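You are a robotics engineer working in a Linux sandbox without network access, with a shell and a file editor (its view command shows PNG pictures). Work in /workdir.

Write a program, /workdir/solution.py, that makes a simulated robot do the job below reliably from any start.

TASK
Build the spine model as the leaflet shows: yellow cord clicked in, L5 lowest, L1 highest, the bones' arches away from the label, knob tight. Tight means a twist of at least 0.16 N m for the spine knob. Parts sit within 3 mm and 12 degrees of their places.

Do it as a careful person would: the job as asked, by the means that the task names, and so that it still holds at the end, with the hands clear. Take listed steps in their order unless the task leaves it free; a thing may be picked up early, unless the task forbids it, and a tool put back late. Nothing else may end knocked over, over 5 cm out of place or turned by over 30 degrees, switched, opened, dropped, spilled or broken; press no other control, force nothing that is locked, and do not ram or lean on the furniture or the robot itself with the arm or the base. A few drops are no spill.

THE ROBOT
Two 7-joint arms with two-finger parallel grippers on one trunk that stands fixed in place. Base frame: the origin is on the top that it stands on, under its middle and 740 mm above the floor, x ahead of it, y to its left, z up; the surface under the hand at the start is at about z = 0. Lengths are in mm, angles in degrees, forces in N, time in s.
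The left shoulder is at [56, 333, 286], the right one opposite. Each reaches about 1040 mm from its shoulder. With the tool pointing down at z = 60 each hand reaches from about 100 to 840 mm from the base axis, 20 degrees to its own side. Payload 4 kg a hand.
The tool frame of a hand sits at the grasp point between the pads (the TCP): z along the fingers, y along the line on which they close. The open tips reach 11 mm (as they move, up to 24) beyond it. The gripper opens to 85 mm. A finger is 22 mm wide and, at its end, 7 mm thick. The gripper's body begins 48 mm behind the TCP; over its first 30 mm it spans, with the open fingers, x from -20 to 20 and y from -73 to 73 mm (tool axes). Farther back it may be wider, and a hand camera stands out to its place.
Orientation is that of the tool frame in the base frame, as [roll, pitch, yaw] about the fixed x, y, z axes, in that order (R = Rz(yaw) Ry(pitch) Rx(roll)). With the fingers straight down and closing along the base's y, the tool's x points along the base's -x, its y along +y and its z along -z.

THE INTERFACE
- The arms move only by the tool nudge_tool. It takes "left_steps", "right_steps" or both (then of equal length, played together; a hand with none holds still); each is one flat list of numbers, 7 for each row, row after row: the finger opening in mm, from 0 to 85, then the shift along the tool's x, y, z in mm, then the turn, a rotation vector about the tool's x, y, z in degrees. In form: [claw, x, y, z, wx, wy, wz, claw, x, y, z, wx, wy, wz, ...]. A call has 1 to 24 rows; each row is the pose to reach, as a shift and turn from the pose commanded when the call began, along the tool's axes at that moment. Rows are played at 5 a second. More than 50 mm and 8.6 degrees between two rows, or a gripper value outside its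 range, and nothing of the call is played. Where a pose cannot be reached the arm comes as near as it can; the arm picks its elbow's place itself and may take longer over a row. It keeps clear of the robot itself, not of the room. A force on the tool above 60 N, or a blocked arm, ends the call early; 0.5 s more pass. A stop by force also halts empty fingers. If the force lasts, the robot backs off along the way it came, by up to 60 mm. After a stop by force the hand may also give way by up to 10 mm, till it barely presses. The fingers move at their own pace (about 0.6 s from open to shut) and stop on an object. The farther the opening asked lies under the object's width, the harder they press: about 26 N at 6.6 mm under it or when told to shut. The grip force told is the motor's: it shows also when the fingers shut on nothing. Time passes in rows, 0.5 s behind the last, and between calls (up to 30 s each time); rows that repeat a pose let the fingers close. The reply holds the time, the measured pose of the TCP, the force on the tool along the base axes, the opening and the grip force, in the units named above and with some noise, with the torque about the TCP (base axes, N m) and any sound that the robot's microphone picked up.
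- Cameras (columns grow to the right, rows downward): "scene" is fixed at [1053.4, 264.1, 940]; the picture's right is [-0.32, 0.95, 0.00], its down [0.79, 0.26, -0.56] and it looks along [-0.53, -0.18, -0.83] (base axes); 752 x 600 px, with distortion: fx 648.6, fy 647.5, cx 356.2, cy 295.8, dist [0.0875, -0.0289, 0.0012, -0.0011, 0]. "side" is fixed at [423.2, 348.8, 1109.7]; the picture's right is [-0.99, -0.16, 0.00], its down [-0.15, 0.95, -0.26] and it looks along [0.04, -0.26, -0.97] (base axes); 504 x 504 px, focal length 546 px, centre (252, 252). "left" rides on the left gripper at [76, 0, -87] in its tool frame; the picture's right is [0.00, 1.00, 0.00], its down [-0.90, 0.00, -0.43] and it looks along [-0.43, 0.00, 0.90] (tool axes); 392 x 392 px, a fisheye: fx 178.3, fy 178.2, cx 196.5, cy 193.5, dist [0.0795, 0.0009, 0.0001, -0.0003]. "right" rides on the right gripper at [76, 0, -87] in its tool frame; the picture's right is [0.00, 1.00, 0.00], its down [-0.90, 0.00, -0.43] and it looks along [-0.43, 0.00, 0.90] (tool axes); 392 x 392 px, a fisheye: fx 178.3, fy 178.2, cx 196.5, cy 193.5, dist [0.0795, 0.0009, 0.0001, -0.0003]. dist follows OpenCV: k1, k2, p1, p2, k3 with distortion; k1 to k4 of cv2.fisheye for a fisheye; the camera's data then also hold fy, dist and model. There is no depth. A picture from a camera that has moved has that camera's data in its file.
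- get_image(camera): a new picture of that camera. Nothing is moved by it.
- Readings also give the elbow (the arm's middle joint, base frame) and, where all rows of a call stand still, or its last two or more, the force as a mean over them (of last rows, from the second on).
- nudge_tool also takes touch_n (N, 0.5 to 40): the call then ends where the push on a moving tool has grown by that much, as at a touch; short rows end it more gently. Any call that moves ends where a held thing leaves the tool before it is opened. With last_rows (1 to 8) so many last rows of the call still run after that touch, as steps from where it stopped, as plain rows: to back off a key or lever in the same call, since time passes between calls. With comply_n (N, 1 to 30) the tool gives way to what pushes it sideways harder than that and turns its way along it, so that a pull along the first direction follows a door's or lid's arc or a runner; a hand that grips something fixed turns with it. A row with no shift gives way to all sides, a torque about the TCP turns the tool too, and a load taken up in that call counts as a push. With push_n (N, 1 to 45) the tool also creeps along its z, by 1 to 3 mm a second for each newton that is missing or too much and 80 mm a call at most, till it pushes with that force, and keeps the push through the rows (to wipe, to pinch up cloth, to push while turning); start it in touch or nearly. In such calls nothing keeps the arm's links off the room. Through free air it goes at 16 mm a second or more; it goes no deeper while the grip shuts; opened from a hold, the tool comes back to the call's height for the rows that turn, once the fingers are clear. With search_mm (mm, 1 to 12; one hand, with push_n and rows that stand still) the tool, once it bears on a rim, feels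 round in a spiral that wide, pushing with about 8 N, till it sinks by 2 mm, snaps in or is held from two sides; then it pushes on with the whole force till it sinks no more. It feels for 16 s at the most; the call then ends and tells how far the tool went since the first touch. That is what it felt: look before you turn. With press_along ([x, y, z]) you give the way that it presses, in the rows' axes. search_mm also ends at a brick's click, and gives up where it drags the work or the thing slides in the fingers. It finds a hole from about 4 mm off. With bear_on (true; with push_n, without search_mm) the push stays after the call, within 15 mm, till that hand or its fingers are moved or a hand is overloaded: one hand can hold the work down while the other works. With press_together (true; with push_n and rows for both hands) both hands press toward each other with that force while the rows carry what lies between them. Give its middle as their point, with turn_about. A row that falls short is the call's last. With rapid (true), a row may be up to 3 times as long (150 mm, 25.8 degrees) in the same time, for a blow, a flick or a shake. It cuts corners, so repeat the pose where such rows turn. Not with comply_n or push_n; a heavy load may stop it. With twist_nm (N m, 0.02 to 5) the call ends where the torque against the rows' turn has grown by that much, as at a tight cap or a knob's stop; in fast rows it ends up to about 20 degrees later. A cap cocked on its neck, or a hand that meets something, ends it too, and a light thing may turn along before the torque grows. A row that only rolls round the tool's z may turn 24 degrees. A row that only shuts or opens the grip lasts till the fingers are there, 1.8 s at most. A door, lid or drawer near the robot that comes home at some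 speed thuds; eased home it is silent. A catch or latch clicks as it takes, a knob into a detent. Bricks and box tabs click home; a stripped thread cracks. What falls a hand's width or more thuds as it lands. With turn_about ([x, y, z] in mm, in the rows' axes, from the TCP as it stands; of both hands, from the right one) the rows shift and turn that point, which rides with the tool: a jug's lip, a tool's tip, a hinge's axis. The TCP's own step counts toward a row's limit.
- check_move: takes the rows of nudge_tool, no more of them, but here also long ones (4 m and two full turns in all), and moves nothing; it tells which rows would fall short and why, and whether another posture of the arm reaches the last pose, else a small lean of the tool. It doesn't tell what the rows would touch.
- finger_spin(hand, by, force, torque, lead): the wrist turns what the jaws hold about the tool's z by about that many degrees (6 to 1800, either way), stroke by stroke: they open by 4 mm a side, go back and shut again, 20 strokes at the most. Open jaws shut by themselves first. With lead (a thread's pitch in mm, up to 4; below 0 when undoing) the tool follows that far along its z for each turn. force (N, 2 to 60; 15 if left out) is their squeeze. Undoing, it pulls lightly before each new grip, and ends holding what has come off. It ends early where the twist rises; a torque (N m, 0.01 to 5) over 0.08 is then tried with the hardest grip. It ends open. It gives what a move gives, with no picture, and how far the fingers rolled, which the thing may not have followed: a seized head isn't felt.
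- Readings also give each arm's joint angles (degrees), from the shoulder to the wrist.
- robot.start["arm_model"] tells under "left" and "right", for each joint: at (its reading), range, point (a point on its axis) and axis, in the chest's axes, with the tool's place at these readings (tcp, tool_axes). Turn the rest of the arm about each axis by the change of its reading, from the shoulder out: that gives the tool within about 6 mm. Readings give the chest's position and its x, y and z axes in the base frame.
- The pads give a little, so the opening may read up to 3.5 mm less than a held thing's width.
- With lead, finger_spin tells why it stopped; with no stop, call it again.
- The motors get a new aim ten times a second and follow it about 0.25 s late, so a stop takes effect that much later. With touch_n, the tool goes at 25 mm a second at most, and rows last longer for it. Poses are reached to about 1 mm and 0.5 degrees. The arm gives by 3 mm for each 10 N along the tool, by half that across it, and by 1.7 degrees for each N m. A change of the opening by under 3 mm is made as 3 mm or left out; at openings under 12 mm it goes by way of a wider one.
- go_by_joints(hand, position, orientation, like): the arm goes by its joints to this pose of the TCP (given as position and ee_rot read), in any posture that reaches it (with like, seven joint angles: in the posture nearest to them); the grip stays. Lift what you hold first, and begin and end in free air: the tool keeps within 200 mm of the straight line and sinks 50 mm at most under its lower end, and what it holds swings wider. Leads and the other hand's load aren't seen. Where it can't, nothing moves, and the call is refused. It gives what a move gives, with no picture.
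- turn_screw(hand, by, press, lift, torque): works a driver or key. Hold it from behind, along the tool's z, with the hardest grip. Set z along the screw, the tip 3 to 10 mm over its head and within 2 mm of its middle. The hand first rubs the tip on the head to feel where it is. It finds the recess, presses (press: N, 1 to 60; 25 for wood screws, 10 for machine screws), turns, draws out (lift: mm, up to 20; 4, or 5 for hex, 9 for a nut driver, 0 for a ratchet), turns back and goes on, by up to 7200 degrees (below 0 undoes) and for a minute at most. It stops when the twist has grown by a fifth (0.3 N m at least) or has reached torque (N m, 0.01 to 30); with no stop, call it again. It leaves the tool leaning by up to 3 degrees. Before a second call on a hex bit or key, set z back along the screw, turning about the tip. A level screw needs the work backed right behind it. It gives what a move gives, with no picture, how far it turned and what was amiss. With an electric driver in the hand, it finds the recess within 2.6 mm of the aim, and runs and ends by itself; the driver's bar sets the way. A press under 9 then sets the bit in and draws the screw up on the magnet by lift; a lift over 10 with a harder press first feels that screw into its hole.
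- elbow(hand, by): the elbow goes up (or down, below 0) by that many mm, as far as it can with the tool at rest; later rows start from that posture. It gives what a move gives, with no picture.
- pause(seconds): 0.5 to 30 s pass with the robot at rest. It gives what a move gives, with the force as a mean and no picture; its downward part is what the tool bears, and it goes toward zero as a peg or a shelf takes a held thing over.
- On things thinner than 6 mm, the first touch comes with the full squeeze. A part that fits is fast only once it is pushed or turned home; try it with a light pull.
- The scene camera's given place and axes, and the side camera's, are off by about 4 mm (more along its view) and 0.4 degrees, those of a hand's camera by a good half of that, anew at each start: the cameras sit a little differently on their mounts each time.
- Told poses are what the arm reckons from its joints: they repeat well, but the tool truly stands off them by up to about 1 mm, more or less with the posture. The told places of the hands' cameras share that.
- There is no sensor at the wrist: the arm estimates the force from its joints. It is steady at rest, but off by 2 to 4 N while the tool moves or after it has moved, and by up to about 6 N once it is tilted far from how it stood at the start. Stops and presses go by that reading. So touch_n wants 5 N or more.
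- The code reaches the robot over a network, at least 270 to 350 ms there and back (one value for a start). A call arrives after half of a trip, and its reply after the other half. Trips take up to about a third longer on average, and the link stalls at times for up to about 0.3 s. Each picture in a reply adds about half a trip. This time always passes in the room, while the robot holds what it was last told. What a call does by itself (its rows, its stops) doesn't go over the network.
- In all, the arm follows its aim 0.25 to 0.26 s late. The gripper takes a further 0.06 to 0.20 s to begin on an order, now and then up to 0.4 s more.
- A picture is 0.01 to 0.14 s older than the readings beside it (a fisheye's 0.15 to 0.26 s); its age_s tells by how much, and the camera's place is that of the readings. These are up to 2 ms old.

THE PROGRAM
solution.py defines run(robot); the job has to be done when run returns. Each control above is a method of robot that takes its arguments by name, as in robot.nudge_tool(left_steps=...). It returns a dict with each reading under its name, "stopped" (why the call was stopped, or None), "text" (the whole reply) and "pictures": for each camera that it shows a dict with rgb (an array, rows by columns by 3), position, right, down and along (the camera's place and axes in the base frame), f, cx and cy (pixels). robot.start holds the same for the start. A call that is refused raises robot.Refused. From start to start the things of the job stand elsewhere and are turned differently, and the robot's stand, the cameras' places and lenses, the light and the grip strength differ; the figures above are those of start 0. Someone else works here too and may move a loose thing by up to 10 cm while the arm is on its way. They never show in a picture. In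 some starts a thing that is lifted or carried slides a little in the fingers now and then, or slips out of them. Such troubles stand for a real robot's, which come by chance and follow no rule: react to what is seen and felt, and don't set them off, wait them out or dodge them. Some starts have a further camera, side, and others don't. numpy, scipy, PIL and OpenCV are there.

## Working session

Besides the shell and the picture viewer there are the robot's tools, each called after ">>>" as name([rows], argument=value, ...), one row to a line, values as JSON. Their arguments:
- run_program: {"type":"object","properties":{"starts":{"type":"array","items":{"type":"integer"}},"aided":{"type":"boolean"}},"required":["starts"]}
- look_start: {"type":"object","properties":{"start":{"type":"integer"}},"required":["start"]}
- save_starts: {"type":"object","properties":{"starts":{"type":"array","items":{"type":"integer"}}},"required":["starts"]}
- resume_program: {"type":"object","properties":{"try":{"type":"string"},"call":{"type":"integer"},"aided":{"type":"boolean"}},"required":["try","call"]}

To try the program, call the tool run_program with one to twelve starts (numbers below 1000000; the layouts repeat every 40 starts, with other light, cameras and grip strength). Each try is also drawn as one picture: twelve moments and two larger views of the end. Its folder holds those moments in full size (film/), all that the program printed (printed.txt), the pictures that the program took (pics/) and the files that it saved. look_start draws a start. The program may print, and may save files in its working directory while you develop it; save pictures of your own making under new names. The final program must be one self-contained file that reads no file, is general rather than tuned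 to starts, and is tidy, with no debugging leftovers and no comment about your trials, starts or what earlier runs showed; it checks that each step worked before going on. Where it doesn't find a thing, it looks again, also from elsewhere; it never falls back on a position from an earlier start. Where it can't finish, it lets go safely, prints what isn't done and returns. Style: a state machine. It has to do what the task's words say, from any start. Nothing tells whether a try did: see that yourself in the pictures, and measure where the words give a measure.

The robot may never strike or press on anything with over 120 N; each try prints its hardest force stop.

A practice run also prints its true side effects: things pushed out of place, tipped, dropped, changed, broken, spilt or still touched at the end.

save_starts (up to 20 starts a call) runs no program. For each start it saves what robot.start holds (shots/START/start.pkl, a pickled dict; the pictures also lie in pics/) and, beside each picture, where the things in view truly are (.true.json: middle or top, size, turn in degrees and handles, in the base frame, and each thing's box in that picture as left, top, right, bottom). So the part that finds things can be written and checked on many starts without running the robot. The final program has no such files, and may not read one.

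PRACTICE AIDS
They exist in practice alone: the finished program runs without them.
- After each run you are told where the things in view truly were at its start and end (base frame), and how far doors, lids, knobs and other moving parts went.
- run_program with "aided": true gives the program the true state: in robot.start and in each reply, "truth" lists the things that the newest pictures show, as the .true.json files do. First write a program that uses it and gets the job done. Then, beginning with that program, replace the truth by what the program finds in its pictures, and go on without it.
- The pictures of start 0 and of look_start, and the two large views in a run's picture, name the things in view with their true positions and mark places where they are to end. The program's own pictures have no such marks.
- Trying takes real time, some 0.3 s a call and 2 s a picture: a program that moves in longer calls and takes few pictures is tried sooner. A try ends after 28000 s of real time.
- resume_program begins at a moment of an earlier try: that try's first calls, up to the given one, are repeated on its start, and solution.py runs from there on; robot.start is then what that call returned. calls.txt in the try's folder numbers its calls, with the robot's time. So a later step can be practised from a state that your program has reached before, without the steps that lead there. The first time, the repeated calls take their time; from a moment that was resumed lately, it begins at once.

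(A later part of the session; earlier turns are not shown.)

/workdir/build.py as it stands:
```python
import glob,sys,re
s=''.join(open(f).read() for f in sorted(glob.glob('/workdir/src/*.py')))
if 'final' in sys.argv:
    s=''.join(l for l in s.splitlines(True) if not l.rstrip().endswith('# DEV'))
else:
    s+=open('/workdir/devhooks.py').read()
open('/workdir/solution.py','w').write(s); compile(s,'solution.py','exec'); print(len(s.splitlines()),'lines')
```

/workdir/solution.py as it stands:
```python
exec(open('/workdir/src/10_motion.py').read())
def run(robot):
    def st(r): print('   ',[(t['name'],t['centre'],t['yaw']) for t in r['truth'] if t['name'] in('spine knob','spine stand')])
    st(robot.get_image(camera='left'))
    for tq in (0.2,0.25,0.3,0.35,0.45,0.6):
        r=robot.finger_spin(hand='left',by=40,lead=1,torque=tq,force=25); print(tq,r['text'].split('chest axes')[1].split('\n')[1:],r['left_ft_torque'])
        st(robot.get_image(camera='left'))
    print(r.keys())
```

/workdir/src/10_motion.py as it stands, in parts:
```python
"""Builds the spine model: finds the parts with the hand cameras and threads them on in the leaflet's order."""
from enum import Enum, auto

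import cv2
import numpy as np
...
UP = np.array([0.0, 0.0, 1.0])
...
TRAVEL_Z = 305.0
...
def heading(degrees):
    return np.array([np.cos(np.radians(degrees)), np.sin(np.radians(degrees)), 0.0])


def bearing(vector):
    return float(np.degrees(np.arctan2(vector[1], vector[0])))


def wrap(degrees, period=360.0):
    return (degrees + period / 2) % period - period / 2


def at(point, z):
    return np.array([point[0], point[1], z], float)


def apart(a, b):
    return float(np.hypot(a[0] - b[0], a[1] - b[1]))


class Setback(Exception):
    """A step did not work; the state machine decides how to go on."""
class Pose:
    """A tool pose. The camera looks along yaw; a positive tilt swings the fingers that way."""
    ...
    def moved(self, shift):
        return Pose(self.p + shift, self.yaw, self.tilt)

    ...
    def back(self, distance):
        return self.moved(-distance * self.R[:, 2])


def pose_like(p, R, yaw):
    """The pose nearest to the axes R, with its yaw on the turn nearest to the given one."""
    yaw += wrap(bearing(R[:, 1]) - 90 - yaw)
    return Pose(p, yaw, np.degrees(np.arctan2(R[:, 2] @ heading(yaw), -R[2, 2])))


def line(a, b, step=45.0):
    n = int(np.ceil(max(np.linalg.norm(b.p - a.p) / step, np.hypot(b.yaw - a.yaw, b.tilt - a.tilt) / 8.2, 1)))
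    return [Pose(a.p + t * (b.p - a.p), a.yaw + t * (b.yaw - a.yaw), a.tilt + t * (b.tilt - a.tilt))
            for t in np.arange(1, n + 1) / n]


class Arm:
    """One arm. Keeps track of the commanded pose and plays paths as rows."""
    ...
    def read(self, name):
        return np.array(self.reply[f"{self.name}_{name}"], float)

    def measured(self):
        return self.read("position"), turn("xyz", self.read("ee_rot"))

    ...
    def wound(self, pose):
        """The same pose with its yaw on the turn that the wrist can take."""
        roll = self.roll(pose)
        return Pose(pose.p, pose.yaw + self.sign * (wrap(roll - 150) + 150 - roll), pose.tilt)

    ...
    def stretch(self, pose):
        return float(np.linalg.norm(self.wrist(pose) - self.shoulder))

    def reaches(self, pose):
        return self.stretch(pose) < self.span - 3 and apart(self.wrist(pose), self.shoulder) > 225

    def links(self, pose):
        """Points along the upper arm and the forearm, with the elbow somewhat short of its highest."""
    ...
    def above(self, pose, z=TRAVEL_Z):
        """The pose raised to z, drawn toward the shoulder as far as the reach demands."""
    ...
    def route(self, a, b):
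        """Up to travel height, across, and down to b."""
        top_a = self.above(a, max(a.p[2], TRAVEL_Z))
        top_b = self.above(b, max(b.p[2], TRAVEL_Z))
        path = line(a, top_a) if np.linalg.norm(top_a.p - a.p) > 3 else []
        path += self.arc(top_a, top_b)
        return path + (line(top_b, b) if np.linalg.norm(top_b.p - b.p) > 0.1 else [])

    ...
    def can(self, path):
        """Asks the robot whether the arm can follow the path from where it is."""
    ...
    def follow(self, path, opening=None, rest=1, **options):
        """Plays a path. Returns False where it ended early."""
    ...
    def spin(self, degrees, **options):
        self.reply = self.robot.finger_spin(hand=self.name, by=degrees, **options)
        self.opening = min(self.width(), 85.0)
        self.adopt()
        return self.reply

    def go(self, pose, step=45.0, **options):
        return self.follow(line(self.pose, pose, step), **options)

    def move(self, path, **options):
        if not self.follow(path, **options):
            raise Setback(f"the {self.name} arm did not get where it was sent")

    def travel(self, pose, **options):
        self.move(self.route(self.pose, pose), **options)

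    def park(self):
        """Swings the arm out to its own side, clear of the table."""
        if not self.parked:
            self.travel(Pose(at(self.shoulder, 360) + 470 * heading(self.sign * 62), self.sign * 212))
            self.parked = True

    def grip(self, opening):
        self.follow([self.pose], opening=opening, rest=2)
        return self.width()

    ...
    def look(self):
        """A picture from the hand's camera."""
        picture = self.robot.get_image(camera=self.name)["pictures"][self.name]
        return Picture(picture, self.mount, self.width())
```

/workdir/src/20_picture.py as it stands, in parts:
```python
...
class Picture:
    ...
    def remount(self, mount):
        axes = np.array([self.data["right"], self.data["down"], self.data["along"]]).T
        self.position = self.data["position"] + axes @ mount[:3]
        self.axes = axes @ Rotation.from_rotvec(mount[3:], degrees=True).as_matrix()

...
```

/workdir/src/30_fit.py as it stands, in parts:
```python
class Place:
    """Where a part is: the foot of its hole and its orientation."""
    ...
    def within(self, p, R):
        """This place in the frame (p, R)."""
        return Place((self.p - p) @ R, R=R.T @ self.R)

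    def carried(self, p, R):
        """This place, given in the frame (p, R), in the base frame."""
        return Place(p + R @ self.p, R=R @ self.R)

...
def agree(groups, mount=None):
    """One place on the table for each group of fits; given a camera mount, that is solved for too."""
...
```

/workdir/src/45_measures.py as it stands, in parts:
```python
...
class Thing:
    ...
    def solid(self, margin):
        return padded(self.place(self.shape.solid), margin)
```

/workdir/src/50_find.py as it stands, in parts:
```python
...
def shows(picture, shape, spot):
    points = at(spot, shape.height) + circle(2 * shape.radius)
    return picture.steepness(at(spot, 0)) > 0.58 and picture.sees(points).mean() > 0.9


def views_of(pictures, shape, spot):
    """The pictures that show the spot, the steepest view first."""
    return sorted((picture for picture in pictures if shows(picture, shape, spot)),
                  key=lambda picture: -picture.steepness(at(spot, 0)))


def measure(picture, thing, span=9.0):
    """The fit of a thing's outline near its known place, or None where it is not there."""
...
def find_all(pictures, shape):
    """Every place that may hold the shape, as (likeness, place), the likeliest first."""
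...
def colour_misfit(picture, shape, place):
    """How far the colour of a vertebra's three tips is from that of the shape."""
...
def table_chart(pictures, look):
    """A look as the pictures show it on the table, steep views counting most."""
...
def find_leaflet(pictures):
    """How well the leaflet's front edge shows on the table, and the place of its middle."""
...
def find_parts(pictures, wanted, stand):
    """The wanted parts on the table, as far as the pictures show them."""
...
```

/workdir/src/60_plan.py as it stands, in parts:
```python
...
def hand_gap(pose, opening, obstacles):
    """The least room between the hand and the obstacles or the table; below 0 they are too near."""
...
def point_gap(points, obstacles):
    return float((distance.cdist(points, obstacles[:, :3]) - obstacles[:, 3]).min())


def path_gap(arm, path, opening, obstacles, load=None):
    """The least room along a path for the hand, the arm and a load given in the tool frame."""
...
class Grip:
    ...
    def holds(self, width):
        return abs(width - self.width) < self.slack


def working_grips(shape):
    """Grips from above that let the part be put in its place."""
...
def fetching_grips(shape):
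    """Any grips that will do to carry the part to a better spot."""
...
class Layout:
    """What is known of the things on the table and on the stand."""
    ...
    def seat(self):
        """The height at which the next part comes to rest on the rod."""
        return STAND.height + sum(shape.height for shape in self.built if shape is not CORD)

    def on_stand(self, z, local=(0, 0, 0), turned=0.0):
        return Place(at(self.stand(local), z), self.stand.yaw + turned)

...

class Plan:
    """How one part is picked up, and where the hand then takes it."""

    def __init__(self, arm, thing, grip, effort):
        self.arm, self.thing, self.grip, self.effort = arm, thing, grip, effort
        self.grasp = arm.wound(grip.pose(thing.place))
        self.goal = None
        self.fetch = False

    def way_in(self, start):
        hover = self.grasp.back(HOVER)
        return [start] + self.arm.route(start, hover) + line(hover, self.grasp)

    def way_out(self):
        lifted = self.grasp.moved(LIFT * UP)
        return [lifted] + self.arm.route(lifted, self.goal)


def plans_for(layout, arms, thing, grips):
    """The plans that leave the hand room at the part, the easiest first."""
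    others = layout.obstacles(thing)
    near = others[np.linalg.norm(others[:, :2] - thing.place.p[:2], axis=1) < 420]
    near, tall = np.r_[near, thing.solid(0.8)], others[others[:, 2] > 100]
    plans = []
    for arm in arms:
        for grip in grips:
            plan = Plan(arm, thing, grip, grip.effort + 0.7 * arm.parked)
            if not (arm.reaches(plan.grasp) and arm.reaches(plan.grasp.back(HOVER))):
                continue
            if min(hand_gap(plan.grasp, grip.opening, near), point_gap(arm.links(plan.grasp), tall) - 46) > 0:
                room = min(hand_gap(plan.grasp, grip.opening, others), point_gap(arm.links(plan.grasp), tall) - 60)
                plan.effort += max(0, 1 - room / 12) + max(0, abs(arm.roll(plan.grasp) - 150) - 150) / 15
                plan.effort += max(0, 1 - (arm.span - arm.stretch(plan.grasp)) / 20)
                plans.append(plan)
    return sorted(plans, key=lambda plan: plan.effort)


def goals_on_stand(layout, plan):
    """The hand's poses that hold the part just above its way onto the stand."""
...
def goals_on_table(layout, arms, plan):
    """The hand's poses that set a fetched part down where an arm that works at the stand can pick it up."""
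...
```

```bash
cd /workdir; df -h . | tail -1; ls runs/009_start0/pics | head -5; python - <<'E'
s=open('src/60_plan.py').read()
i=s.index('class Plan:'); j=s.index('def plans_for')
s=s[:i]+'''class Plan:
    """How one part is picked up, and where the hand then takes it: to the stand or, as a fetch, to a better spot."""

    def __init__(self, arm, thing, grip, effort):
        self.arm, self.thing, self.grip, self.effort = arm, thing, grip, effort
        self.goal = None
        self.fetch = False

    @property
    def grasp(self):
        return self.arm.wound(self.grip.pose(self.thing.place))

    def way_out(self, start, stand):
        """The way to the goal. The cord hangs lower than the rod's top, so it goes round the rod."""
        if self.thing.shape is not CORD or self.fetch:
            return self.arm.route(start, self.goal)
        first = bearing(start.p - stand.p)
        sweep = wrap(bearing(self.goal.p - stand.p) - first)
        stops = [Pose(at(stand.p, 285) + 45 * heading(first + share * sweep), self.goal.yaw)
                 for share in np.linspace(0, 1, 2 + int(abs(sweep) / 40))]
        return self.arm.route(start, stops[0]) + stops[1:] + line(stops[-1], self.goal)

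    def ways(self, layout):
        """The whole way in and the whole way out, or None where something stands in the way."""
        arm, grasp, shape = self.arm, self.grasp, self.thing.shape
        obstacles, hover, lifted = layout.obstacles(self.thing), grasp.back(HOVER), grasp.moved(LIFT * UP)
        way_in, way_out = arm.route(arm.pose, hover), [lifted] + self.way_out(lifted, layout.stand)
        load = (self.thing.place(np.r_[shape.solid, shape.solid * [1, 1, 0]]) - grasp.p) @ grasp.R
        if (path_gap(arm, [hover, grasp], self.grip.opening, obstacles) > 0
                and path_gap(arm, way_in, 85, np.r_[obstacles, self.thing.solid(1)]) > 0
                and path_gap(arm, way_out[:-1], self.grip.width, obstacles, load) > 0):
            return way_in + [grasp], way_out
        return None


'''+s[j:]
s=s.replace('''            if not (arm.reaches(plan.grasp) and arm.reaches(plan.grasp.back(HOVER))):
                continue
            if min(hand_gap(plan.grasp, grip.opening, near), point_gap(arm.links(plan.grasp), tall) - 46) > 0:
                room = min(hand_gap(plan.grasp, grip.opening, others), point_gap(arm.links(plan.grasp), tall) - 60)
                plan.effort += max(0, 1 - room / 12) + max(0, abs(arm.roll(plan.grasp) - 150) - 150) / 15
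                plan.effort += max(0, 1 - (arm.span - arm.stretch(plan.grasp)) / 20)
''','''            grasp = plan.grasp
            if not (arm.reaches(grasp) and arm.reaches(grasp.back(HOVER))):
                continue
            if min(hand_gap(grasp, grip.opening, near), point_gap(arm.links(grasp), tall) - 46) > 0:
                room = min(hand_gap(grasp, grip.opening, others), point_gap(arm.links(grasp), tall) - 60)
                plan.effort += max(0, 1 - room / 12) + max(0, abs(arm.roll(grasp) - 150) - 150) / 15
                plan.effort += max(0, 1 - (arm.span - arm.stretch(grasp)) / 20)
''')
s+='''

def options(layout, arms, things):
    """Plans with their goals for any one of the things: straight to the stand first, then fetches."""
    plans = [plan for thing in things for plan in plans_for(layout, arms, thing, working_grips(thing.shape))]
    for plan in sorted(plans, key=lambda plan: plan.effort + min(apart(plan.thing.centre(), layout.stand.p), 200) / 40):
        for plan.goal in goals_on_stand(layout, plan):
            yield plan
    for thing in things:
        for plan in plans_for(layout, arms, thing, fetching_grips(thing.shape))[:40]:
            plan.fetch = True
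            for plan.goal in islice(goals_on_table(layout, arms, plan), 2):
                yield plan


def close_views(layout, arm):
    """Sets of poses from which the camera sees one thing from nearby and from three sides, the best set first."""
    sets = []
    for thing in layout.loose:
        facing = bearing(thing.centre() - arm.shoulder)
        poses = [Pose(at(thing.centre(), thing.shape.height + 55), facing + arm.sign * roll) for roll in (30, 150, 270)]
        if thing.shape is not CORD and 330 < apart(thing.centre(), arm.shoulder) < 640:
            room = path_gap(arm, [arm.above(poses[0])] + poses + [arm.above(poses[2])], 85, layout.obstacles())
            sets += [(min(room, 30) + 25 * (thing.shape is DISC), poses)] * (room > 8)
    return [poses for _, poses in sorted(sets, key=lambda entry: -entry[0])]
'''
open('src/60_plan.py','w').write(s)
s=open('src/10_motion.py').read()
s=s.replace("from enum import Enum, auto\n","from enum import Enum, auto\nfrom itertools import islice\n")
open('src/10_motion.py','w').write(s)
E
cat > src/70_job.py <<'E'


SURVEY_POSES = [Pose([240, -120, 330], 180), Pose([290, 170, 330], 180), Pose([500, 40, 330], 180),
                Pose([650, 100, 305], 165, -25), Pose([420, -50, 330], 90)]
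FURTHER_POSES = [Pose([330, -60, 330], 0), Pose([400, 230, 330], 0), Pose([430, 220, 330], 270),
                 Pose([660, 250, 320], 180, -30), Pose([560, -30, 330], 140, -20)]
FEELING = [(0, 0), (0, 0), (0, 1.1), (0, -1.1), (1.8, 0), (-1.8, 0), (0, 2.2), (0, -2.2), (0, 0), (2, 1.4), (-2, -1.4),
           (2, -1.4), (-2, 1.4)]
LOWEST_HAND = 198.0
TWIST = 0.25
PATIENCE = 6


class State(Enum):
    SURVEY = auto()
    CHOOSE = auto()
    CALIBRATE = auto()
    APPROACH = auto()
    PICK = auto()
    CARRY = auto()
    SET_DOWN = auto()
    THREAD = auto()
    PLUG_IN = auto()
    TIGHTEN = auto()
    CHECK = auto()
    RECOVER = auto()
    GIVE_UP = auto()
    FINISH = auto()
    END = auto()


class Job:
    """The state machine. Each state is the method of its name, which returns the next state."""

    def __init__(self, robot):
        self.robot = robot
        self.arms = [Arm(robot, "left"), Arm(robot, "right")]
        self.arm = self.arms[0]
        self.layout = Layout()
        self.plan = None
        self.hold = None
        self.setbacks = self.picks = 0
        self.reviewed = False

    def run(self):
        state = State.SURVEY
        while state is not State.END:
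            try:
                state = getattr(self, state.name.lower())()
            except (Setback, self.robot.Refused) as setback:
                print(f"{state.name.lower()}: {setback}")
                self.setbacks += 1
                if state in (State.GIVE_UP, State.FINISH):
                    return
                state = State.RECOVER if self.setbacks <= PATIENCE else State.GIVE_UP

    # ---- states

    def survey(self):
        """Looks over the whole table, and from further places while something is missing."""
        layout, arm = self.layout, self.use(self.arms[0])
        wanted, pictures = STEPS[len(layout.built):], []
        for pose in SURVEY_POSES + FURTHER_POSES:
            arm.travel(arm.wound(pose), opening=85)
            pictures.append(arm.look())
            if len(pictures) >= len(SURVEY_POSES) and self.find_stand(pictures):
                layout.loose = find_parts(pictures, wanted, layout.stand)
                if len(layout.loose) == len(wanted):
                    break
        if layout.stand is None:
            raise Setback("the stand is not to be seen")
        score, place = find_leaflet(pictures)
        layout.leaflet = place if score > 0.55 else layout.leaflet
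        layout.block = next((thing.place for thing in layout.loose if thing.shape is CORD), layout.block)
        layout.bare = ndimage.binary_erosion(table_chart(pictures, "wood") > 0.6, iterations=14)
        note('survey', len(pictures), layout.stand.p, layout.stand.yaw, 'leaflet', score, place.p, place.yaw, [(t.shape.name, t.centre()[:2]) for t in layout.loose])  # DEV
        return State.CHOOSE

    def choose(self):
        """Picks the next part of the leaflet, and an arm and a grip for it."""
        layout = self.layout
        if len(layout.built) == len(STEPS):
            return State.FINISH
        shape = STEPS[len(layout.built)]
        things = [thing for thing in layout.loose if thing.shape is shape]
        self.picks += 1
        if self.picks > 12:
            raise Setback(f"no headway with the {shape.name}")
        self.rise()
        for plan in options(layout, self.arms, things):
            ways = plan.ways(layout)
            if ways and self.use(plan.arm).can(ways[0]) and plan.arm.can(ways[0] + ways[1]):
                self.plan = plan
                note('plan', shape.name, plan.arm.name, 'fetch' * plan.fetch, plan.grip.point, plan.grip.yaw, plan.grip.tilt, plan.grasp.p, plan.arm.roll(plan.grasp), plan.goal.p, plan.arm.roll(plan.goal))  # DEV
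                return State.APPROACH if plan.arm.calibrated else State.CALIBRATE
            note('rejected', shape.name, plan.arm.name, plan.fetch, plan.grip.yaw, plan.grip.tilt, bool(ways))  # DEV
        raise Setback(f"the {shape.name} is {'out of reach' if things else 'not to be seen'}")

    def calibrate(self):
        """Finds how the camera sits on the hand, from pictures of the same things from several sides."""
        layout, arm, pictures = self.layout, self.arm, []
        for poses in close_views(layout, arm):
            if arm.can(arm.route(arm.pose, poses[0]) + poses[1:]):
                arm.travel(arm.above(poses[2]), opening=85)
                pictures.append(arm.look())
                if not self.undisturbed(pictures[0], poses[0].p):
                    return State.SURVEY
                for pose in poses[::-1]:
                    arm.move(line(arm.pose, pose))
                    pictures.append(arm.look())
                arm.move(line(arm.pose, arm.above(arm.pose)))
                pictures.append(arm.look())
                break
        for roll in (30, 110, 190, 270):
            pose = arm.above(Pose(layout.stand.p, bearing(layout.stand.p - arm.shoulder) + arm.sign * roll))
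            if arm.can(arm.route(arm.pose, pose)):
                arm.travel(pose, opening=85)
                pictures.append(arm.look())
        things = [Thing(STAND, layout.stand)] + [thing for thing in layout.loose if thing.shape is not CORD]
        for _ in range(2):
            fits = {thing: [measure(picture, thing) for picture in views_of(pictures, thing.shape, thing.centre())]
                    for thing in things}
            fits = {thing: list(filter(None, group)) for thing, group in fits.items()}
            seen = sorted((thing for thing in things if len(fits[thing]) > 1), key=lambda thing: -len(fits[thing]))[:7]
            places, mount, scatter = agree([fits[thing] for thing in seen], arm.mount)
            for thing, place in zip(seen, places):
                thing.place = Place(thing.place.p * UP + at(place.p, 0), place.yaw if thing.shape is not STAND else thing.place.yaw)
            for picture in pictures:
                picture.remount(mount)
        note('mount', arm.name, mount, scatter, [(t.shape.name, len(fits[t])) for t in seen], things[0].place.p)  # DEV
        if len(seen) < 2 or scatter > 0.5:
            raise Setback(f"the {arm.name} camera's pictures do not agree")
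        arm.mount, arm.calibrated, layout.stand = mount, True, things[0].place
        for picture in pictures[-4:]:  # DEV
            self.sight_stand(picture)  # DEV
        return State.CHOOSE

    def approach(self):
        """Goes to the part, looking on the way whether all is still where it was."""
        plan, arm, thing = self.plan, self.arm, self.plan.thing
        hover = plan.grasp.back(HOVER)
        arm.travel(arm.above(hover), opening=85)
        if not self.undisturbed(arm.look(), thing.centre()):
            return State.SURVEY
        arm.move(line(arm.pose, hover))
        picture = arm.look()
        fit = measure(picture, thing)
        if fit is None:
            raise Setback(f"the {thing.shape.name} is not where it was")
        if thing.shape in VERTEBRAE:
            levels = [shape for shape in VERTEBRAE if shape not in self.layout.built]
            if min(levels, key=lambda shape: colour_misfit(picture, shape, fit.place)) is not thing.shape:
                raise Setback(f"this is not the {thing.shape.name}")
        note('near', thing.shape.name, fit.place.p - thing.place.p, wrap(fit.place.yaw - thing.place.yaw), fit.share)  # DEV
        turned = wrap(fit.place.yaw - thing.place.yaw, thing.shape.period) if thing.shape.period else 0.0
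        thing.place = Place(fit.place.p, thing.place.yaw + turned)
        grasp = plan.grasp
        if abs(grasp.yaw - hover.yaw) > 20 or hand_gap(grasp, plan.grip.opening, self.layout.obstacles(thing)) < -2:
            return State.CHOOSE
        return State.PICK

    def pick(self):
        """Closes on the part and lifts it."""
        plan, arm, thing = self.plan, self.arm, self.plan.thing
        grasp = plan.grasp
        arm.move(line(arm.pose, grasp.back(HOVER - 8)), opening=plan.grip.opening, rest=2)
        self.steer(grasp.back(HOVER - 12), grasp, step=5, touch=9)
        if np.linalg.norm(arm.measured()[0] - grasp.p) > 3:
            raise Setback(f"the hand met something at the {thing.shape.name}")
        width = arm.grip(0)
        note('grip', thing.shape.name, width, arm.measured()[0] - grasp.p)  # DEV
        if not plan.grip.holds(width):
            raise Setback(f"the grip on the {thing.shape.name} is {width:.1f} mm wide")
        self.hold = thing.place.within(*arm.measured())
        self.hold.p[1] = thing.place.within(grasp.p, grasp.R).p[1]
        arm.move(line(arm.pose, grasp.moved(LIFT * UP), 15))
        self.check_grip()
        return State.CARRY

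    def carry(self):
        plan = self.plan
        self.arm.move(plan.way_out(self.arm.pose, self.layout.stand) if not plan.fetch
                      else self.arm.route(self.arm.pose, plan.goal.moved(LIFT * UP)))
        self.check_grip()
        if plan.fetch:
            return State.SET_DOWN
        return State.PLUG_IN if plan.thing.shape is CORD else State.THREAD

    def set_down(self):
        """Puts a fetched part on the table again."""
        plan, arm = self.plan, self.arm
        arm.go(plan.goal.moved(0.5 * UP), step=5, touch_n=8)
        place = self.held()
        self.let_go(plan.grip.opening)
        plan.thing.place = Place(at(place.p, 0), place.yaw)
        arm.move(line(arm.pose, arm.pose.back(HOVER)))
        note('down', place.p, place.yaw)  # DEV
        return State.CHOOSE

    def thread(self):
        """Brings the part's hole over the stud and lowers it down the rod, feeling for the way where it sticks."""
        layout, arm, shape = self.layout, self.arm, self.plan.thing.shape
        for x, y in FEELING:
            self.sight()
            held = self.held()
            yaw = held.yaw - (wrap(held.yaw - layout.stand.yaw, shape.period) if shape.period else 0.0)

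            def pose(z):
                return self.aim(Place(at(layout.stand([x, y, 0]), z), yaw))

            arm.move(line(arm.pose, pose(OVER_STUD - 4), 15))
            self.steer(pose(STAND.stud_top + 4), pose(STAND.stud_top - 10), step=2, touch=7)
            note('stud', shape.name, (x, y), self.held().p - layout.stand.p, arm.read('force'))  # DEV
            if self.held().p[2] < STAND.stud_top - 3:
                if shape is KNOB:
                    return State.TIGHTEN
                depth = max(layout.seat() + 0.5, LOWEST_HAND - arm.pose.p[2] + self.held().p[2])
                arm.go(arm.pose.moved((depth - self.held().p[2]) * UP), step=4, touch_n=12)
                note('rod', shape.name, self.held().p - layout.stand.p, depth, arm.read('force'))  # DEV
                if self.held().p[2] < max(depth + 2, STAND.shoulder - 8):
                    self.let_go(self.plan.grip.width + 10)
                    return State.CHECK
            arm.move(line(arm.pose, arm.pose.moved((OVER_STUD - self.held().p[2]) * UP), 8))
            self.check_grip()
        raise Setback(f"the {shape.name} does not go onto the rod")

    def plug_in(self):
        """Pushes the cord into the sacrum's socket until it snaps in."""
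        layout, arm = self.layout, self.arm
        for x, y in FEELING:
            socket = layout.on_stand(SOCKET_TOP, SACRUM.socket * [1, 1, 0])
            arm.move(line(arm.pose, arm.pose.moved(at(socket([18, 6, 0]) - self.held().p, 0)), 20))
            picture = self.sight()
            sacrum = Fit(picture, SACRUM, layout.on_stand(STAND.height), ON_TABLE * [[0.2], [0.2], [0.5]])
            socket = sacrum.place(SACRUM.socket + [x, y, 0])
            note('socket', socket - layout.stand(SACRUM.socket), sacrum.share, wrap(sacrum.place.yaw - layout.stand.yaw))  # DEV
            yaw = self.held().yaw

            def pose(z):
                return self.aim(Place(at(socket, z), yaw))

            arm.move(line(arm.pose, pose(SOCKET_TOP + 12), 15))
            self.steer(pose(SOCKET_TOP + 6), pose(CORD_SEAT - 2), step=2, touch=8)
            note('cord', (x, y), self.held().p - at(socket, 0), arm.read('force'))  # DEV
            if self.held().p[2] < SOCKET_TOP - 5:
                arm.go(arm.pose.moved(-14 * UP), step=1, touch_n=24)
                note('push', self.held().p - at(socket, 0), arm.read('force'), arm.reply['text'].split('chest axes')[1].split('\n')[1:])  # DEV
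                if "snap" in arm.reply["text"]:
                    self.let_go(30)
                    return State.CHECK
            arm.move(line(arm.pose, arm.pose.moved((SOCKET_TOP + 16 - self.held().p[2]) * UP), 8))
            self.check_grip()
        raise Setback("the cord does not snap in")

    def tighten(self):
        """Spins the knob down the stud until the twist is reached twice running."""
        arm, tight = self.arm, False
        for _ in range(8):
            reply = arm.spin(40 if tight else 1800, lead=1, torque=TWIST, force=15)
            note('spin', reply.get('fingers rolled'), reply['stopped'], arm.measured()[0], arm.read('ft_torque'))  # DEV
            reached = "twist" in (reply["stopped"] or "")
            if tight and reached:
                self.hold = None
                return State.CHECK
            tight = reached
        self.hold = None
        raise Setback("the knob does not get tight")

    def check(self):
        """Looks whether the part has come to rest in its place."""
        layout, arm, thing = self.layout, self.arm, self.plan.thing
        self.rise()
        arm.move(line(arm.pose, arm.above(arm.pose.moved(-60 * heading(arm.pose.yaw)))), opening=85)
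        picture = arm.look()
        layout.loose.remove(thing)
        layout.built.append(thing.shape)
        self.setbacks, self.picks, self.reviewed = 0, 0, False
        return State.CHOOSE

    def recover(self):
        """Gets the hand free, setting down what it still holds, and starts over with a fresh look."""
        arm, plan = self.arm, self.plan
        if self.hold is not None and plan.grip.holds(arm.grip(0)):
            self.rise()
            plan.fetch = True
            for plan.goal in islice(goals_on_table(self.layout, self.arms, plan), 6):
                if arm.can(arm.route(arm.pose, plan.goal)):
                    return State.CARRY
            raise Setback(f"no room to set the {plan.thing.shape.name} down")
        self.hold = None
        if arm.pose.p[2] < 200 and arm.opening == 0:
            arm.grip(plan.grip.opening)
        self.rise()
        return State.SURVEY

    def give_up(self):
        left = ", ".join(shape.name for shape in STEPS[len(self.layout.built):])
        print(f"Not done: {left}.")
        if self.hold is not None:
            self.rise()
            self.plan.fetch = True
            self.plan.goal = next(goals_on_table(self.layout, self.arms, self.plan), self.plan.grasp)
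            self.carry()
            self.set_down()
        return State.FINISH

    def finish(self):
        self.rise()
        for arm in self.arms:
            arm.park()
        if len(self.layout.built) == len(STEPS):
            print("The spine model is built.")
        return State.END

    # ---- moving and holding

    def use(self, arm):
        """Gives the table to this arm."""
        for other in self.arms:
            if other is not arm:
                other.park()
        self.arm = arm
        return arm

    def rise(self):
        arm = self.arm
        if arm.pose.p[2] < TRAVEL_Z - 1:
            clear = arm.pose.moved(min(LIFT, TRAVEL_Z - arm.pose.p[2]) * UP)
            path = line(arm.pose, clear, 25) if arm.reaches(clear) else [arm.pose]
            arm.move(path + line(path[-1], arm.above(path[-1])))

    def steer(self, start, end, step, touch):
        """Goes to start, and from there to end or to a touch, making up for how far the arm stands off its aim."""
        arm = self.arm
        arm.move(line(arm.pose, start, 10))
        error = start.p - arm.measured()[0]
        error -= (error @ start.R[:, 2]) * start.R[:, 2]
        arm.follow(line(start.moved(error), end.moved(error), step), touch_n=touch)

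    def held(self):
        return self.hold.carried(*self.arm.measured())

    def aim(self, place):
        """The tool pose that brings the held part to the place."""
        pose = pose_like(np.zeros(3), place.R @ self.hold.R.T, self.arm.pose.yaw)
        return pose.moved(place.p - pose.R @ self.hold.p)

    def check_grip(self):
        if not self.plan.grip.holds(self.arm.width()):
            raise Setback(f"the {self.plan.thing.shape.name} has slipped from the fingers")

    def let_go(self, opening):
        self.arm.grip(opening)
        self.hold = None

    # ---- looking

    def find_stand(self, pictures):
        """Finds the stand anywhere in the pictures."""
        for score, place in find_all(pictures, STAND)[:1]:
            if score > 0.35:
                self.layout.stand = place
                return any(self.sight_stand(picture) for picture in views_of(pictures, STAND, place.p)[:3])
        return False

    def sight_stand(self, picture):
        """Measures the stand anew near its known place."""
        base = measure(picture, Thing(STAND, self.layout.stand))
        if base is not None:
            label = Fit(picture, LABEL, base.place, ON_TABLE[2:])
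            note('stand', base.place.p, base.share, label.place.yaw, label.share)  # DEV
            self.layout.stand = label.place if label.share > 0.6 else base.place
        return base is not None

    def sight(self):
        """Measures the stand, and how the part lies in the fingers, in one picture."""
        arm, shape = self.arm, self.plan.thing.shape
        picture = arm.look()
        if not (self.sight_stand(picture) or self.find_stand([picture])):
            raise Setback("the stand is not where it was")
        p, R = arm.measured()
        freedoms = np.c_[IN_FINGERS[:, :3] @ R.T, IN_FINGERS[:, 3:] @ R.T]
        fit = Fit(picture, shape, self.held(), freedoms, (6, 4, 2.5, 1.5), pivot=p + 14 * R[:, 2])
        note('held', shape.name, fit.share, fit.swell, fit.place.within(p, R).p - self.hold.p, Rotation.from_matrix(fit.place.within(p, R).R @ self.hold.R.T).as_rotvec(degrees=True))  # DEV
        self.hold = fit.place.within(p, R)
        return picture

    def undisturbed(self, picture, spot):
        """Whether the things near the spot are still where they were seen."""
        if self.reviewed:
            return True
        layout = self.layout
        for thing in layout.loose + [Thing(STAND, layout.stand)]:
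            centre = thing.centre()
            if apart(centre, spot) < 200 and shows(picture, thing.shape, centre):
                tall = layout.obstacles(thing)
                hidden = point_gap(np.linspace(centre, picture.position, 30), tall[tall[:, 2] > 60]) < 12
                if (thing.shape is STAND or not hidden) and measure(picture, thing) is None:
                    print(f"The {thing.shape.name} has been moved.")
                    self.reviewed = True
                    return False
        return True


def run(robot):
    Job(robot).run()
E
cat > devhooks.py <<'E'


import pickle as _pk, traceback as _tb, time as _tm
_LOG, _PICS, _J = [], [], {}


def _f(v):
    if isinstance(v, (float, np.floating)): return f"{v:.2f}" if abs(v) < 10 else f"{v:.1f}"
    if isinstance(v, np.ndarray): return "[" + " ".join(_f(float(x)) for x in v.ravel()) + "]"
    if isinstance(v, (list, tuple)): return "(" + " ".join(_f(x) for x in v) + ")"
    return str(v)


def note(*a):
    j = _J.get('j')
    t = max(float(x.reply.get('time', 0)) for x in j.arms) if j else 0
    _LOG.append(f"{t:.0f} p{len(_PICS) - 1} " + " ".join(_f(x) for x in a))
    if not j: print(_LOG[-1])
    else: open('log.txt', 'a').write(_LOG[-1] + "\n")


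_look = Arm.look
def _look2(self):
    P = _look(self); j = _J['j']
    d = dict(P.data); d['rgb'] = cv2.imencode('.png', np.ascontiguousarray(d['rgb']))[1]
    pl = lambda q: None if q is None else (q.p.copy(), q.R.copy())
    _PICS.append(dict(pic=d, arm=self.name, mount=self.mount.copy(), width=self.width(), pose=self.measured(), state=_J.get('s'),
                      built=len(j.layout.built), stand=pl(j.layout.stand), hold=pl(j.hold), shape=j.plan and j.plan.thing.shape.name,
                      place=j.plan and pl(j.plan.thing.place), loose=[(t.shape.name, pl(t.place)) for t in j.layout.loose]))
    return P
Arm.look = _look2

_follow = Arm.follow
def _follow2(self, *a, **k):
    ok = _follow(self, *a, **k)
    extra = [x for x in self.reply['text'].split('chest axes')[-1].split('\n')[1:] if x and 'changed by as much' not in x]
    if extra: note('  reply', _J.get('s'), self.measured()[0], self.width(), [x[:150] for x in extra])
    return ok
Arm.follow = _follow2

def _wrap_state(name):
    f = getattr(Job, name)
    def g(self):
        _J['s'] = name
        try: return f(self)
        except (Setback, self.robot.Refused) as e:
            note('SETBACK', name, e); raise
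    setattr(Job, name, g)
for _s in State:
    if _s is not State.END: _wrap_state(_s.name.lower())


def run(robot):
    j = _J['j'] = Job(robot); t0 = _tm.time()
    try:
        j.run()
    except Exception:
        print(_tb.format_exc()[-900:]); note(_tb.format_exc())
    note('real', _tm.time() - t0)
    _pk.dump(_PICS, open('pics.pkl', 'wb'))
E
python build.py
```

```text
/dev/vda        252G  1.9G   80G   3% /
000_left.json
000_left.png
000_right.json
000_right.png
000_scene.json
1497 lines
```

>>> run_program(starts=[0])

```text
start 0: the program ran to its end; ended at 1238 s after 674 calls; force stops 0; side effects: none; picture: runs/016_start0/film.png
truly, at the start (base frame, mm): spine stand middle [375.0, 121.0, 121.0], turned -82.0 degrees; sacrum middle [240.0, 53.0, 18.0], turned -172.0 degrees; spinal disc middle [69.0, 83.0, 5.0], turned -74.0 degrees; vertebra middle [744.0, 7.0, 15.0], turned -169.0 degrees; spinal disc middle [98.0, -134.0, 5.0], turned -164.0 degrees; vertebra middle [582.0, -87.0, 15.0], turned 155.0 degrees; spinal disc middle [153.0, 187.0, 5.0], turned 62.0 degrees; vertebra middle [584.0, 65.0, 15.0], turned 180.0 degrees; spinal disc middle [445.0, -80.0, 5.0], turned 148.0 degrees; vertebra middle [633.0, 202.0, 15.0], turned -12.0 degrees; spinal disc middle [347.0, -183.0, 5.0], turned -108.0 degrees; vertebra middle [871.0, -19.0, 15.0], turned -45.0 degrees; spinal disc middle [341.0, 9.0, 5.0], turned -4.0 degrees; yellow nerve cord middle [209.0, -122.0, 96.0], turned -87.0 degrees; spine knob middle [277.0, -28.0, 8.0], turned 160.0 degrees; leaflet middle [657.0, -276.0, 133.0], turned 176.0 degrees
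truly, at the end (base frame, mm): spine stand middle [428.0, 125.0, 121.0], turned -83.0 degrees; sacrum middle [439.0, 126.0, 38.0], turned -84.0 degrees; spinal disc middle [427.0, 125.0, 126.0], turned 97.0 degrees; vertebra middle [452.0, 128.0, 80.0], turned -83.0 degrees; spinal disc middle [98.0, -134.0, 5.0], turned -164.0 degrees; vertebra middle [452.0, 129.0, 113.0], turned -80.0 degrees; spinal disc middle [153.0, 187.0, 5.0], turned 62.0 degrees; vertebra middle [452.0, 128.0, 146.0], turned -83.0 degrees; spinal disc middle [427.0, 125.0, 93.0], turned -82.0 degrees; vertebra middle [679.0, -89.0, 15.0], turned 68.0 degrees; spinal disc middle [427.0, 125.0, 159.0], turned -83.0 degrees; vertebra middle [871.0, -19.0, 15.0], turned -45.0 degrees; spinal disc middle [427.0, 125.0, 61.0], turned -85.0 degrees; yellow nerve cord middle [455.0, 128.0, 134.0], turned 1.0 degrees; spine knob middle [277.0, -28.0, 8.0], turned 160.0 degrees; leaflet middle [657.0, -277.0, 133.0], turned 176.0 degrees
The stand has been moved.
solution.py:309: RuntimeWarning: invalid value encountered in arccos
  self.lean = float(np.degrees(np.arccos(min(self.R[2, 2], 1.0))))
carry: the left arm did not get where it was sent
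choose: the L2 is out of reach
choose: the L2 is out of reach
thread: the L2 does not go onto the rod
thread: the L2 does not go onto the rod
pick: the right arm did not get where it was sent
pick: the right arm did not get where it was sent
Not done: L2, disc, L1, disc, knob.
give_up: the L2 has slipped from the fingers
```

```bash
cd /workdir; wc -l solution.py; cut -c1-230 runs/016_start0/log.txt | grep -v rejected | head -120
```

```text
1497 solution.py
25 p4 stand [379.3 123.0 0.00] 0.88 -80.8 1.00
25 p4 survey 5 [379.3 123.0 0.00] -80.8 leaflet 0.91 [672.0 -180.0 0.00] 176.0 ((sacrum [244.6 55.5]) (disc [353.3 -181.1]) (disc [346.2 12.5]) (L5 [748.7 11.2]) (disc [450.7 -77.8]) (knob [278.6 -31.1]) (disc [156.5 188.6]) (L4 [
25 p4 plan sacrum left  [0.00 11.0 28.0] 0.00 0.00 [244.6 55.5 32.9] 243.8 [390.1 124.8 287.9] 311.1
72 p13 mount left [-0.76 1.93 2.61 -0.14 0.12 0.27] 0.17 ((disc 9) (disc 7) (sacrum 6) (disc 6) (knob 6) (L4 6) (L3 6)) [379.3 123.0 0.00]
72 p13 plan sacrum left  [0.00 11.0 28.0] 0.00 0.00 [240.6 54.3 32.9] 244.6 [390.1 124.8 287.9] 311.1
97 p19 stand [427.7 126.6 0.00] 0.89 -82.1 1.00
97 p19 survey 5 [427.7 126.6 0.00] -82.1 leaflet 0.91 [668.0 -180.0 0.00] 176.0 ((sacrum [240.8 55.1]) (disc [342.6 10.2]) (disc [348.8 -182.0]) (disc [445.9 -79.7]) (knob [278.5 -27.3]) (L5 [744.0 9.80]) (disc [152.9 188.3]) (L4 
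97 p19 plan sacrum left  [0.00 11.0 28.0] 0.00 0.00 [240.8 55.1 32.9] 244.3 [438.6 128.1 287.9] 305.9
114 p21 near sacrum [-0.52 -1.10 0.00] 0.23 0.84
122 p21 grip sacrum 55.1 [-0.10 0.01 0.06]
128 p22 stand [427.8 126.4 0.00] 0.62 -81.9 0.88
128 p22 held sacrum 0.73 0.01 [0.34 -0.45 -0.72] [0.45 -0.27 -0.20]
134 p22 stud sacrum (0 0) [-0.07 -0.80 232.1] [1.40 0.90 -0.90]
138 p22 rod sacrum [-0.37 -0.60 165.9] 165.9 [2.20 0.50 0.30]
140 p22   reply thread [439.0 126.9 198.3] 65.5 (heard: thud)
143 p23 plan cord left  [0.00 0.00 167.0] 100.0 0.00 [208.9 -122.4 183.4] 171.8 [455.5 130.4 247.4] 214.9
159 p25 near cord [0.36 -0.66 0.00] 0.00 1.00
166 p25 grip cord 8.60 [-0.18 0.19 0.22]
174 p26 stand [428.5 126.4 0.00] 0.75 -82.4 0.42
174 p26 held cord 0.89 -0.06 [-0.77 -0.56 -1.61] [0.23 1.83 -0.13]
174 p26 socket [-0.33 -0.02 20.0] 0.61 -1.06
181 p26 cord (0 0) [-0.62 -0.79 47.0] [0.90 0.20 1.30]
184 p26   reply plug_in [464.1 129.8 221.1] 8.60 (heard: snap)
184 p26 push [3.75 -1.59 45.2] [-0.70 1.50 23.7] (heard: snap)
190 p27 plan disc left  [0.00 0.00 5.00] 270.0 0.00 [342.6 10.2 22.4] 129.4 [428.5 126.4 277.4] 37.0
198 p29 near disc [-0.63 -0.56 0.00] -174.9 0.98
205 p29 grip disc 49.0 [-0.18 -0.09 0.32]
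212 p30 stand [427.8 125.6 0.00] 0.58 -82.5 1.00
212 p30 held disc 0.93 -0.01 [-1.83 0.13 1.88] [-0.06 -0.53 0.30]
217 p30 stud disc (0 0) [-0.52 -1.05 240.0] [0.00 -0.10 0.70]
218 p31 stand [427.8 125.4 0.00] 0.54 -82.9 1.00
218 p31 held disc 0.89 0.03 [-0.19 0.03 0.23] [-0.21 -0.36 0.18]
224 p31 stud disc (0 0) [0.90 -0.35 232.0] [2.40 0.50 0.00]
228 p31 rod disc [1.38 0.11 173.1] 173.1 [3.00 2.30 1.90]
229 p31   reply thread [426.4 124.6 197.6] 58.7 (heard: thud)
233 p32 plan L5 left fetch [0.00 -1.00 14.0] 270 -15 [738.5 38.6 26.4] 124.1 [708.7 301.1 26.4] 123.9
243 p34 near L5 [0.48 -2.12 0.00] -0.49 0.87
251 p34 grip L5 54.7 [-0.11 0.21 0.17]
263 p34 down [711.7 297.0 -0.18] -148.6
266 p34 plan L5 left  [0.00 0.00 14.0] 270.0 0.00 [711.7 297.0 24.9] 124.3 [427.8 125.4 279.9] 216.2
272 p36 near L5 [0.45 -0.32 0.00] -0.34 1.00
279 p36 grip L5 54.7 [-0.43 -0.68 0.02]
285 p37 stand [428.8 126.1 0.00] 0.71 -100.0 0.20
285 p37 held L5 0.93 -0.03 [-1.93 -0.23 1.72] [0.11 -0.99 0.05]
291 p37 stud L5 (0 0) [-0.58 0.36 240.3] [1.40 -0.70 0.90]
292 p38 stand [428.7 126.2 0.00] 0.67 -89.5 0.20
292 p38 held L5 0.91 -0.02 [-0.56 0.13 0.12] [0.11 -0.18 -0.15]
297 p38 stud L5 (0 0) [-0.05 1.01 240.2] [0.60 0.30 1.20]
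299 p39 stand [428.7 126.2 0.00] 0.64 -89.4 0.17
299 p39 held L5 0.91 -0.02 [-0.18 -0.29 -0.17] [0.14 -0.08 0.28]
304 p39 stud L5 (0 1.10) [0.63 0.79 240.4] [1.70 0.50 1.50]
305 p40 stand [428.8 126.2 0.00] 0.62 -87.8 0.25
305 p40 held L5 0.91 -0.02 [0.33 0.07 0.45] [0.05 0.10 0.08]
311 p40 stud L5 (0 -1.10) [-2.23 -0.58 231.6] [0.70 0.70 1.10]
312 p40 rod L5 [-1.89 -0.47 226.9] 170.6 [0.70 1.20 1.60]
314 p41 stand [428.8 126.1 0.00] 0.67 -90.0 0.23
314 p41 held L5 0.93 -0.02 [-0.37 0.53 -0.24] [-0.08 -0.40 -0.44]
319 p41 stud L5 (1.80 0) [0.32 -1.72 240.2] [0.40 1.20 0.40]
321 p42 stand [428.5 126.1 0.00] 0.64 -87.3 0.20
321 p42 held L5 0.89 -0.01 [-0.16 -0.24 0.07] [-0.04 0.10 0.20]
326 p42 stud L5 (-1.80 0) [-0.38 2.15 240.2] [1.00 0.50 1.00]
327 p43 stand [428.6 126.3 0.00] 0.64 -89.2 0.17
327 p43 held L5 0.91 -0.01 [0.16 -0.43 -0.25] [0.07 0.02 0.10]
332 p43 stud L5 (0 2.20) [1.96 0.40 240.4] [0.70 1.10 2.00]
334 p44 stand [428.7 126.3 0.00] 0.64 -86.2 0.15
334 p44 held L5 0.89 -0.01 [-0.02 0.11 0.41] [-0.01 0.06 -0.23]
339 p44 stud L5 (0 -2.20) [-2.51 -0.04 231.6] [1.40 -0.60 1.40]
344 p44 rod L5 [-2.90 -0.25 170.8] 170.6 [-0.80 -0.50 1.50]
345 p44   reply thread [429.2 126.6 198.0] 65.9 (heard: thud)
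349 p45 plan disc left  [0.00 0.00 5.00] 90.0 0.00 [445.9 -79.7 22.4] 284.9 [428.7 126.3 277.4] 36.0
356 p47 near disc [-0.78 -0.10 0.00] -0.22 1.00
364 p47 grip disc 49.0 [0.59 0.32 0.52]
375 p48 stand [427.5 125.6 0.00] 0.51 -82.9 1.00
375 p48 held disc 0.92 -0.01 [-1.54 0.20 1.68] [-0.22 -0.22 0.21]
380 p48 stud disc (0 0) [0.74 -0.28 232.2] [2.80 0.10 2.60]
384 p48 rod disc [1.28 -0.23 173.4] 173.6 [3.50 -0.40 1.70]
386 p48   reply thread [425.9 124.6 197.8] 58.7 (heard: thud)
389 p49 plan L4 left  [0.00 0.00 14.0] 270.0 0.00 [593.6 -62.1 25.5] 103.2 [427.5 125.6 280.5] 216.2
398 p51 near L4 [-0.42 -1.06 0.00] -2.46 1.00
405 p51 grip L4 52.6 [0.46 0.06 1.43]
412 p52 stand [428.6 126.1 0.00] 0.65 -89.9 0.20
412 p52 held L4 0.93 -0.04 [-1.80 -0.03 1.74] [0.02 -0.67 0.02]
418 p52 stud L4 (0 0) [0.86 -0.25 240.3] [0.80 0.10 1.00]
419 p53 stand [428.7 126.3 0.00] 0.64 -84.4 0.17
419 p53 held L4 0.96 -0.03 [0.41 -0.34 0.34] [0.17 0.12 0.57]
424 p53 stud L4 (0 0) [0.59 -0.52 239.8] [1.60 -0.90 1.90]
426 p54 stand [428.9 126.3 0.00] 0.64 -84.0 0.17
426 p54 held L4 0.93 -0.04 [-0.41 0.13 0.19] [0.16 -0.19 -0.08]
431 p54 stud L4 (0 1.10) [1.82 -0.00 239.9] [0.50 -1.60 0.90]
432 p55 stand [428.5 126.0 0.00] 0.62 -80.9 0.12
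432 p55 held L4 0.98 -0.04 [0.33 0.21 -0.07] [0.06 0.17 0.41]
438 p55 stud L4 (0 -1.10) [-1.36 -0.07 231.9] [-1.00 -0.10 0.10]
442 p55 rod L4 [-2.36 -0.38 168.3] 168.8 [-2.40 -2.30 0.30]
447 p56 plan disc left  [0.00 0.00 5.00] 90.0 0.00 [68.8 83.2 22.4] 282.4 [428.5 126.0 277.4] 36.1
456 p58 near disc [0.44 0.10 0.00] 0.14 0.93
464 p58 grip disc 49.0 [0.27 -0.25 -0.98]
474 p59 stand [427.5 125.4 0.00] 0.53 -82.8 1.00
474 p59 held disc 0.82 -0.09 [-1.50 0.53 1.30] [-0.33 0.05 -1.27]
479 p59 stud disc (0 0) [-0.32 -0.05 240.5] [1.00 -1.20 3.20]
481 p60 stand [427.3 125.8 0.00] 0.53 -83.3 1.00
481 p60 held disc 0.86 -0.04 [0.32 0.10 -0.15] [-0.49 0.27 0.44]
486 p60 stud disc (0 0) [0.42 0.53 231.4] [0.30 -1.30 0.40]
490 p60 rod disc [1.16 0.53 175.8] 174.8 [3.10 0.50 0.80]
506 p61 plan L3 right  [0.00 0.00 14.0] 270.0 0.00 [585.5 93.9 26.0] 309.9 [427.3 125.8 281.0] 224.4
544 p70 mount right [1.46 0.92 0.13 -0.26 -0.23 0.08] 0.15 ((knob 9) (stand 6) (disc 6) (L2 6) (L3 6) (disc 5) (disc 5)) [427.9 124.7 0.00]
544 p70 stand [427.2 124.3 0.00] 0.56 -83.1 1.00
544 p70 stand [427.2 124.8 0.00] 0.61 -82.5 1.00
544 p70 stand [428.0 124.8 0.00] 0.67 -83.0 0.60
544 p70 stand [428.3 124.4 0.00] 0.61 -82.7 0.80
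565 p70 plan L3 left  [0.00 0.00 14.0] 90.0 0.00 [584.2 89.4 26.0] 295.3 [428.3 124.4 281.0] 36.5
574 p72 near L3 [0.43 1.86 0.00] -0.29 1.00
582 p72 grip L3 49.7 [-0.33 0.71 -0.62]
594 p73 stand [427.8 125.4 0.00] 0.53 -83.1 1.00
594 p73 held L3 0.88 -0.10 [-0.55 -0.06 0.46] [0.05 1.51 1.17]
600 p73 stud L3 (0 0) [-0.03 -0.07 231.7] [1.40 -0.90 0.90]
604 p73 rod L3 [0.52 -0.16 172.0] 171.9 [3.50 -1.30 1.30]
609 p74 plan disc left  [0.00 0.00 5.00] 270.0 0.00 [346.8 -183.2 22.4] 43.7 [427.8 125.4 277.4] 36.0
616 p76 near disc [1.09 1.21 0.00] -0.97 0.98
624 p76 grip disc 49.0 [0.36 0.19 0.12]
630 p77 stand [427.8 125.7 0.00] 0.53 -83.0 1.00
```

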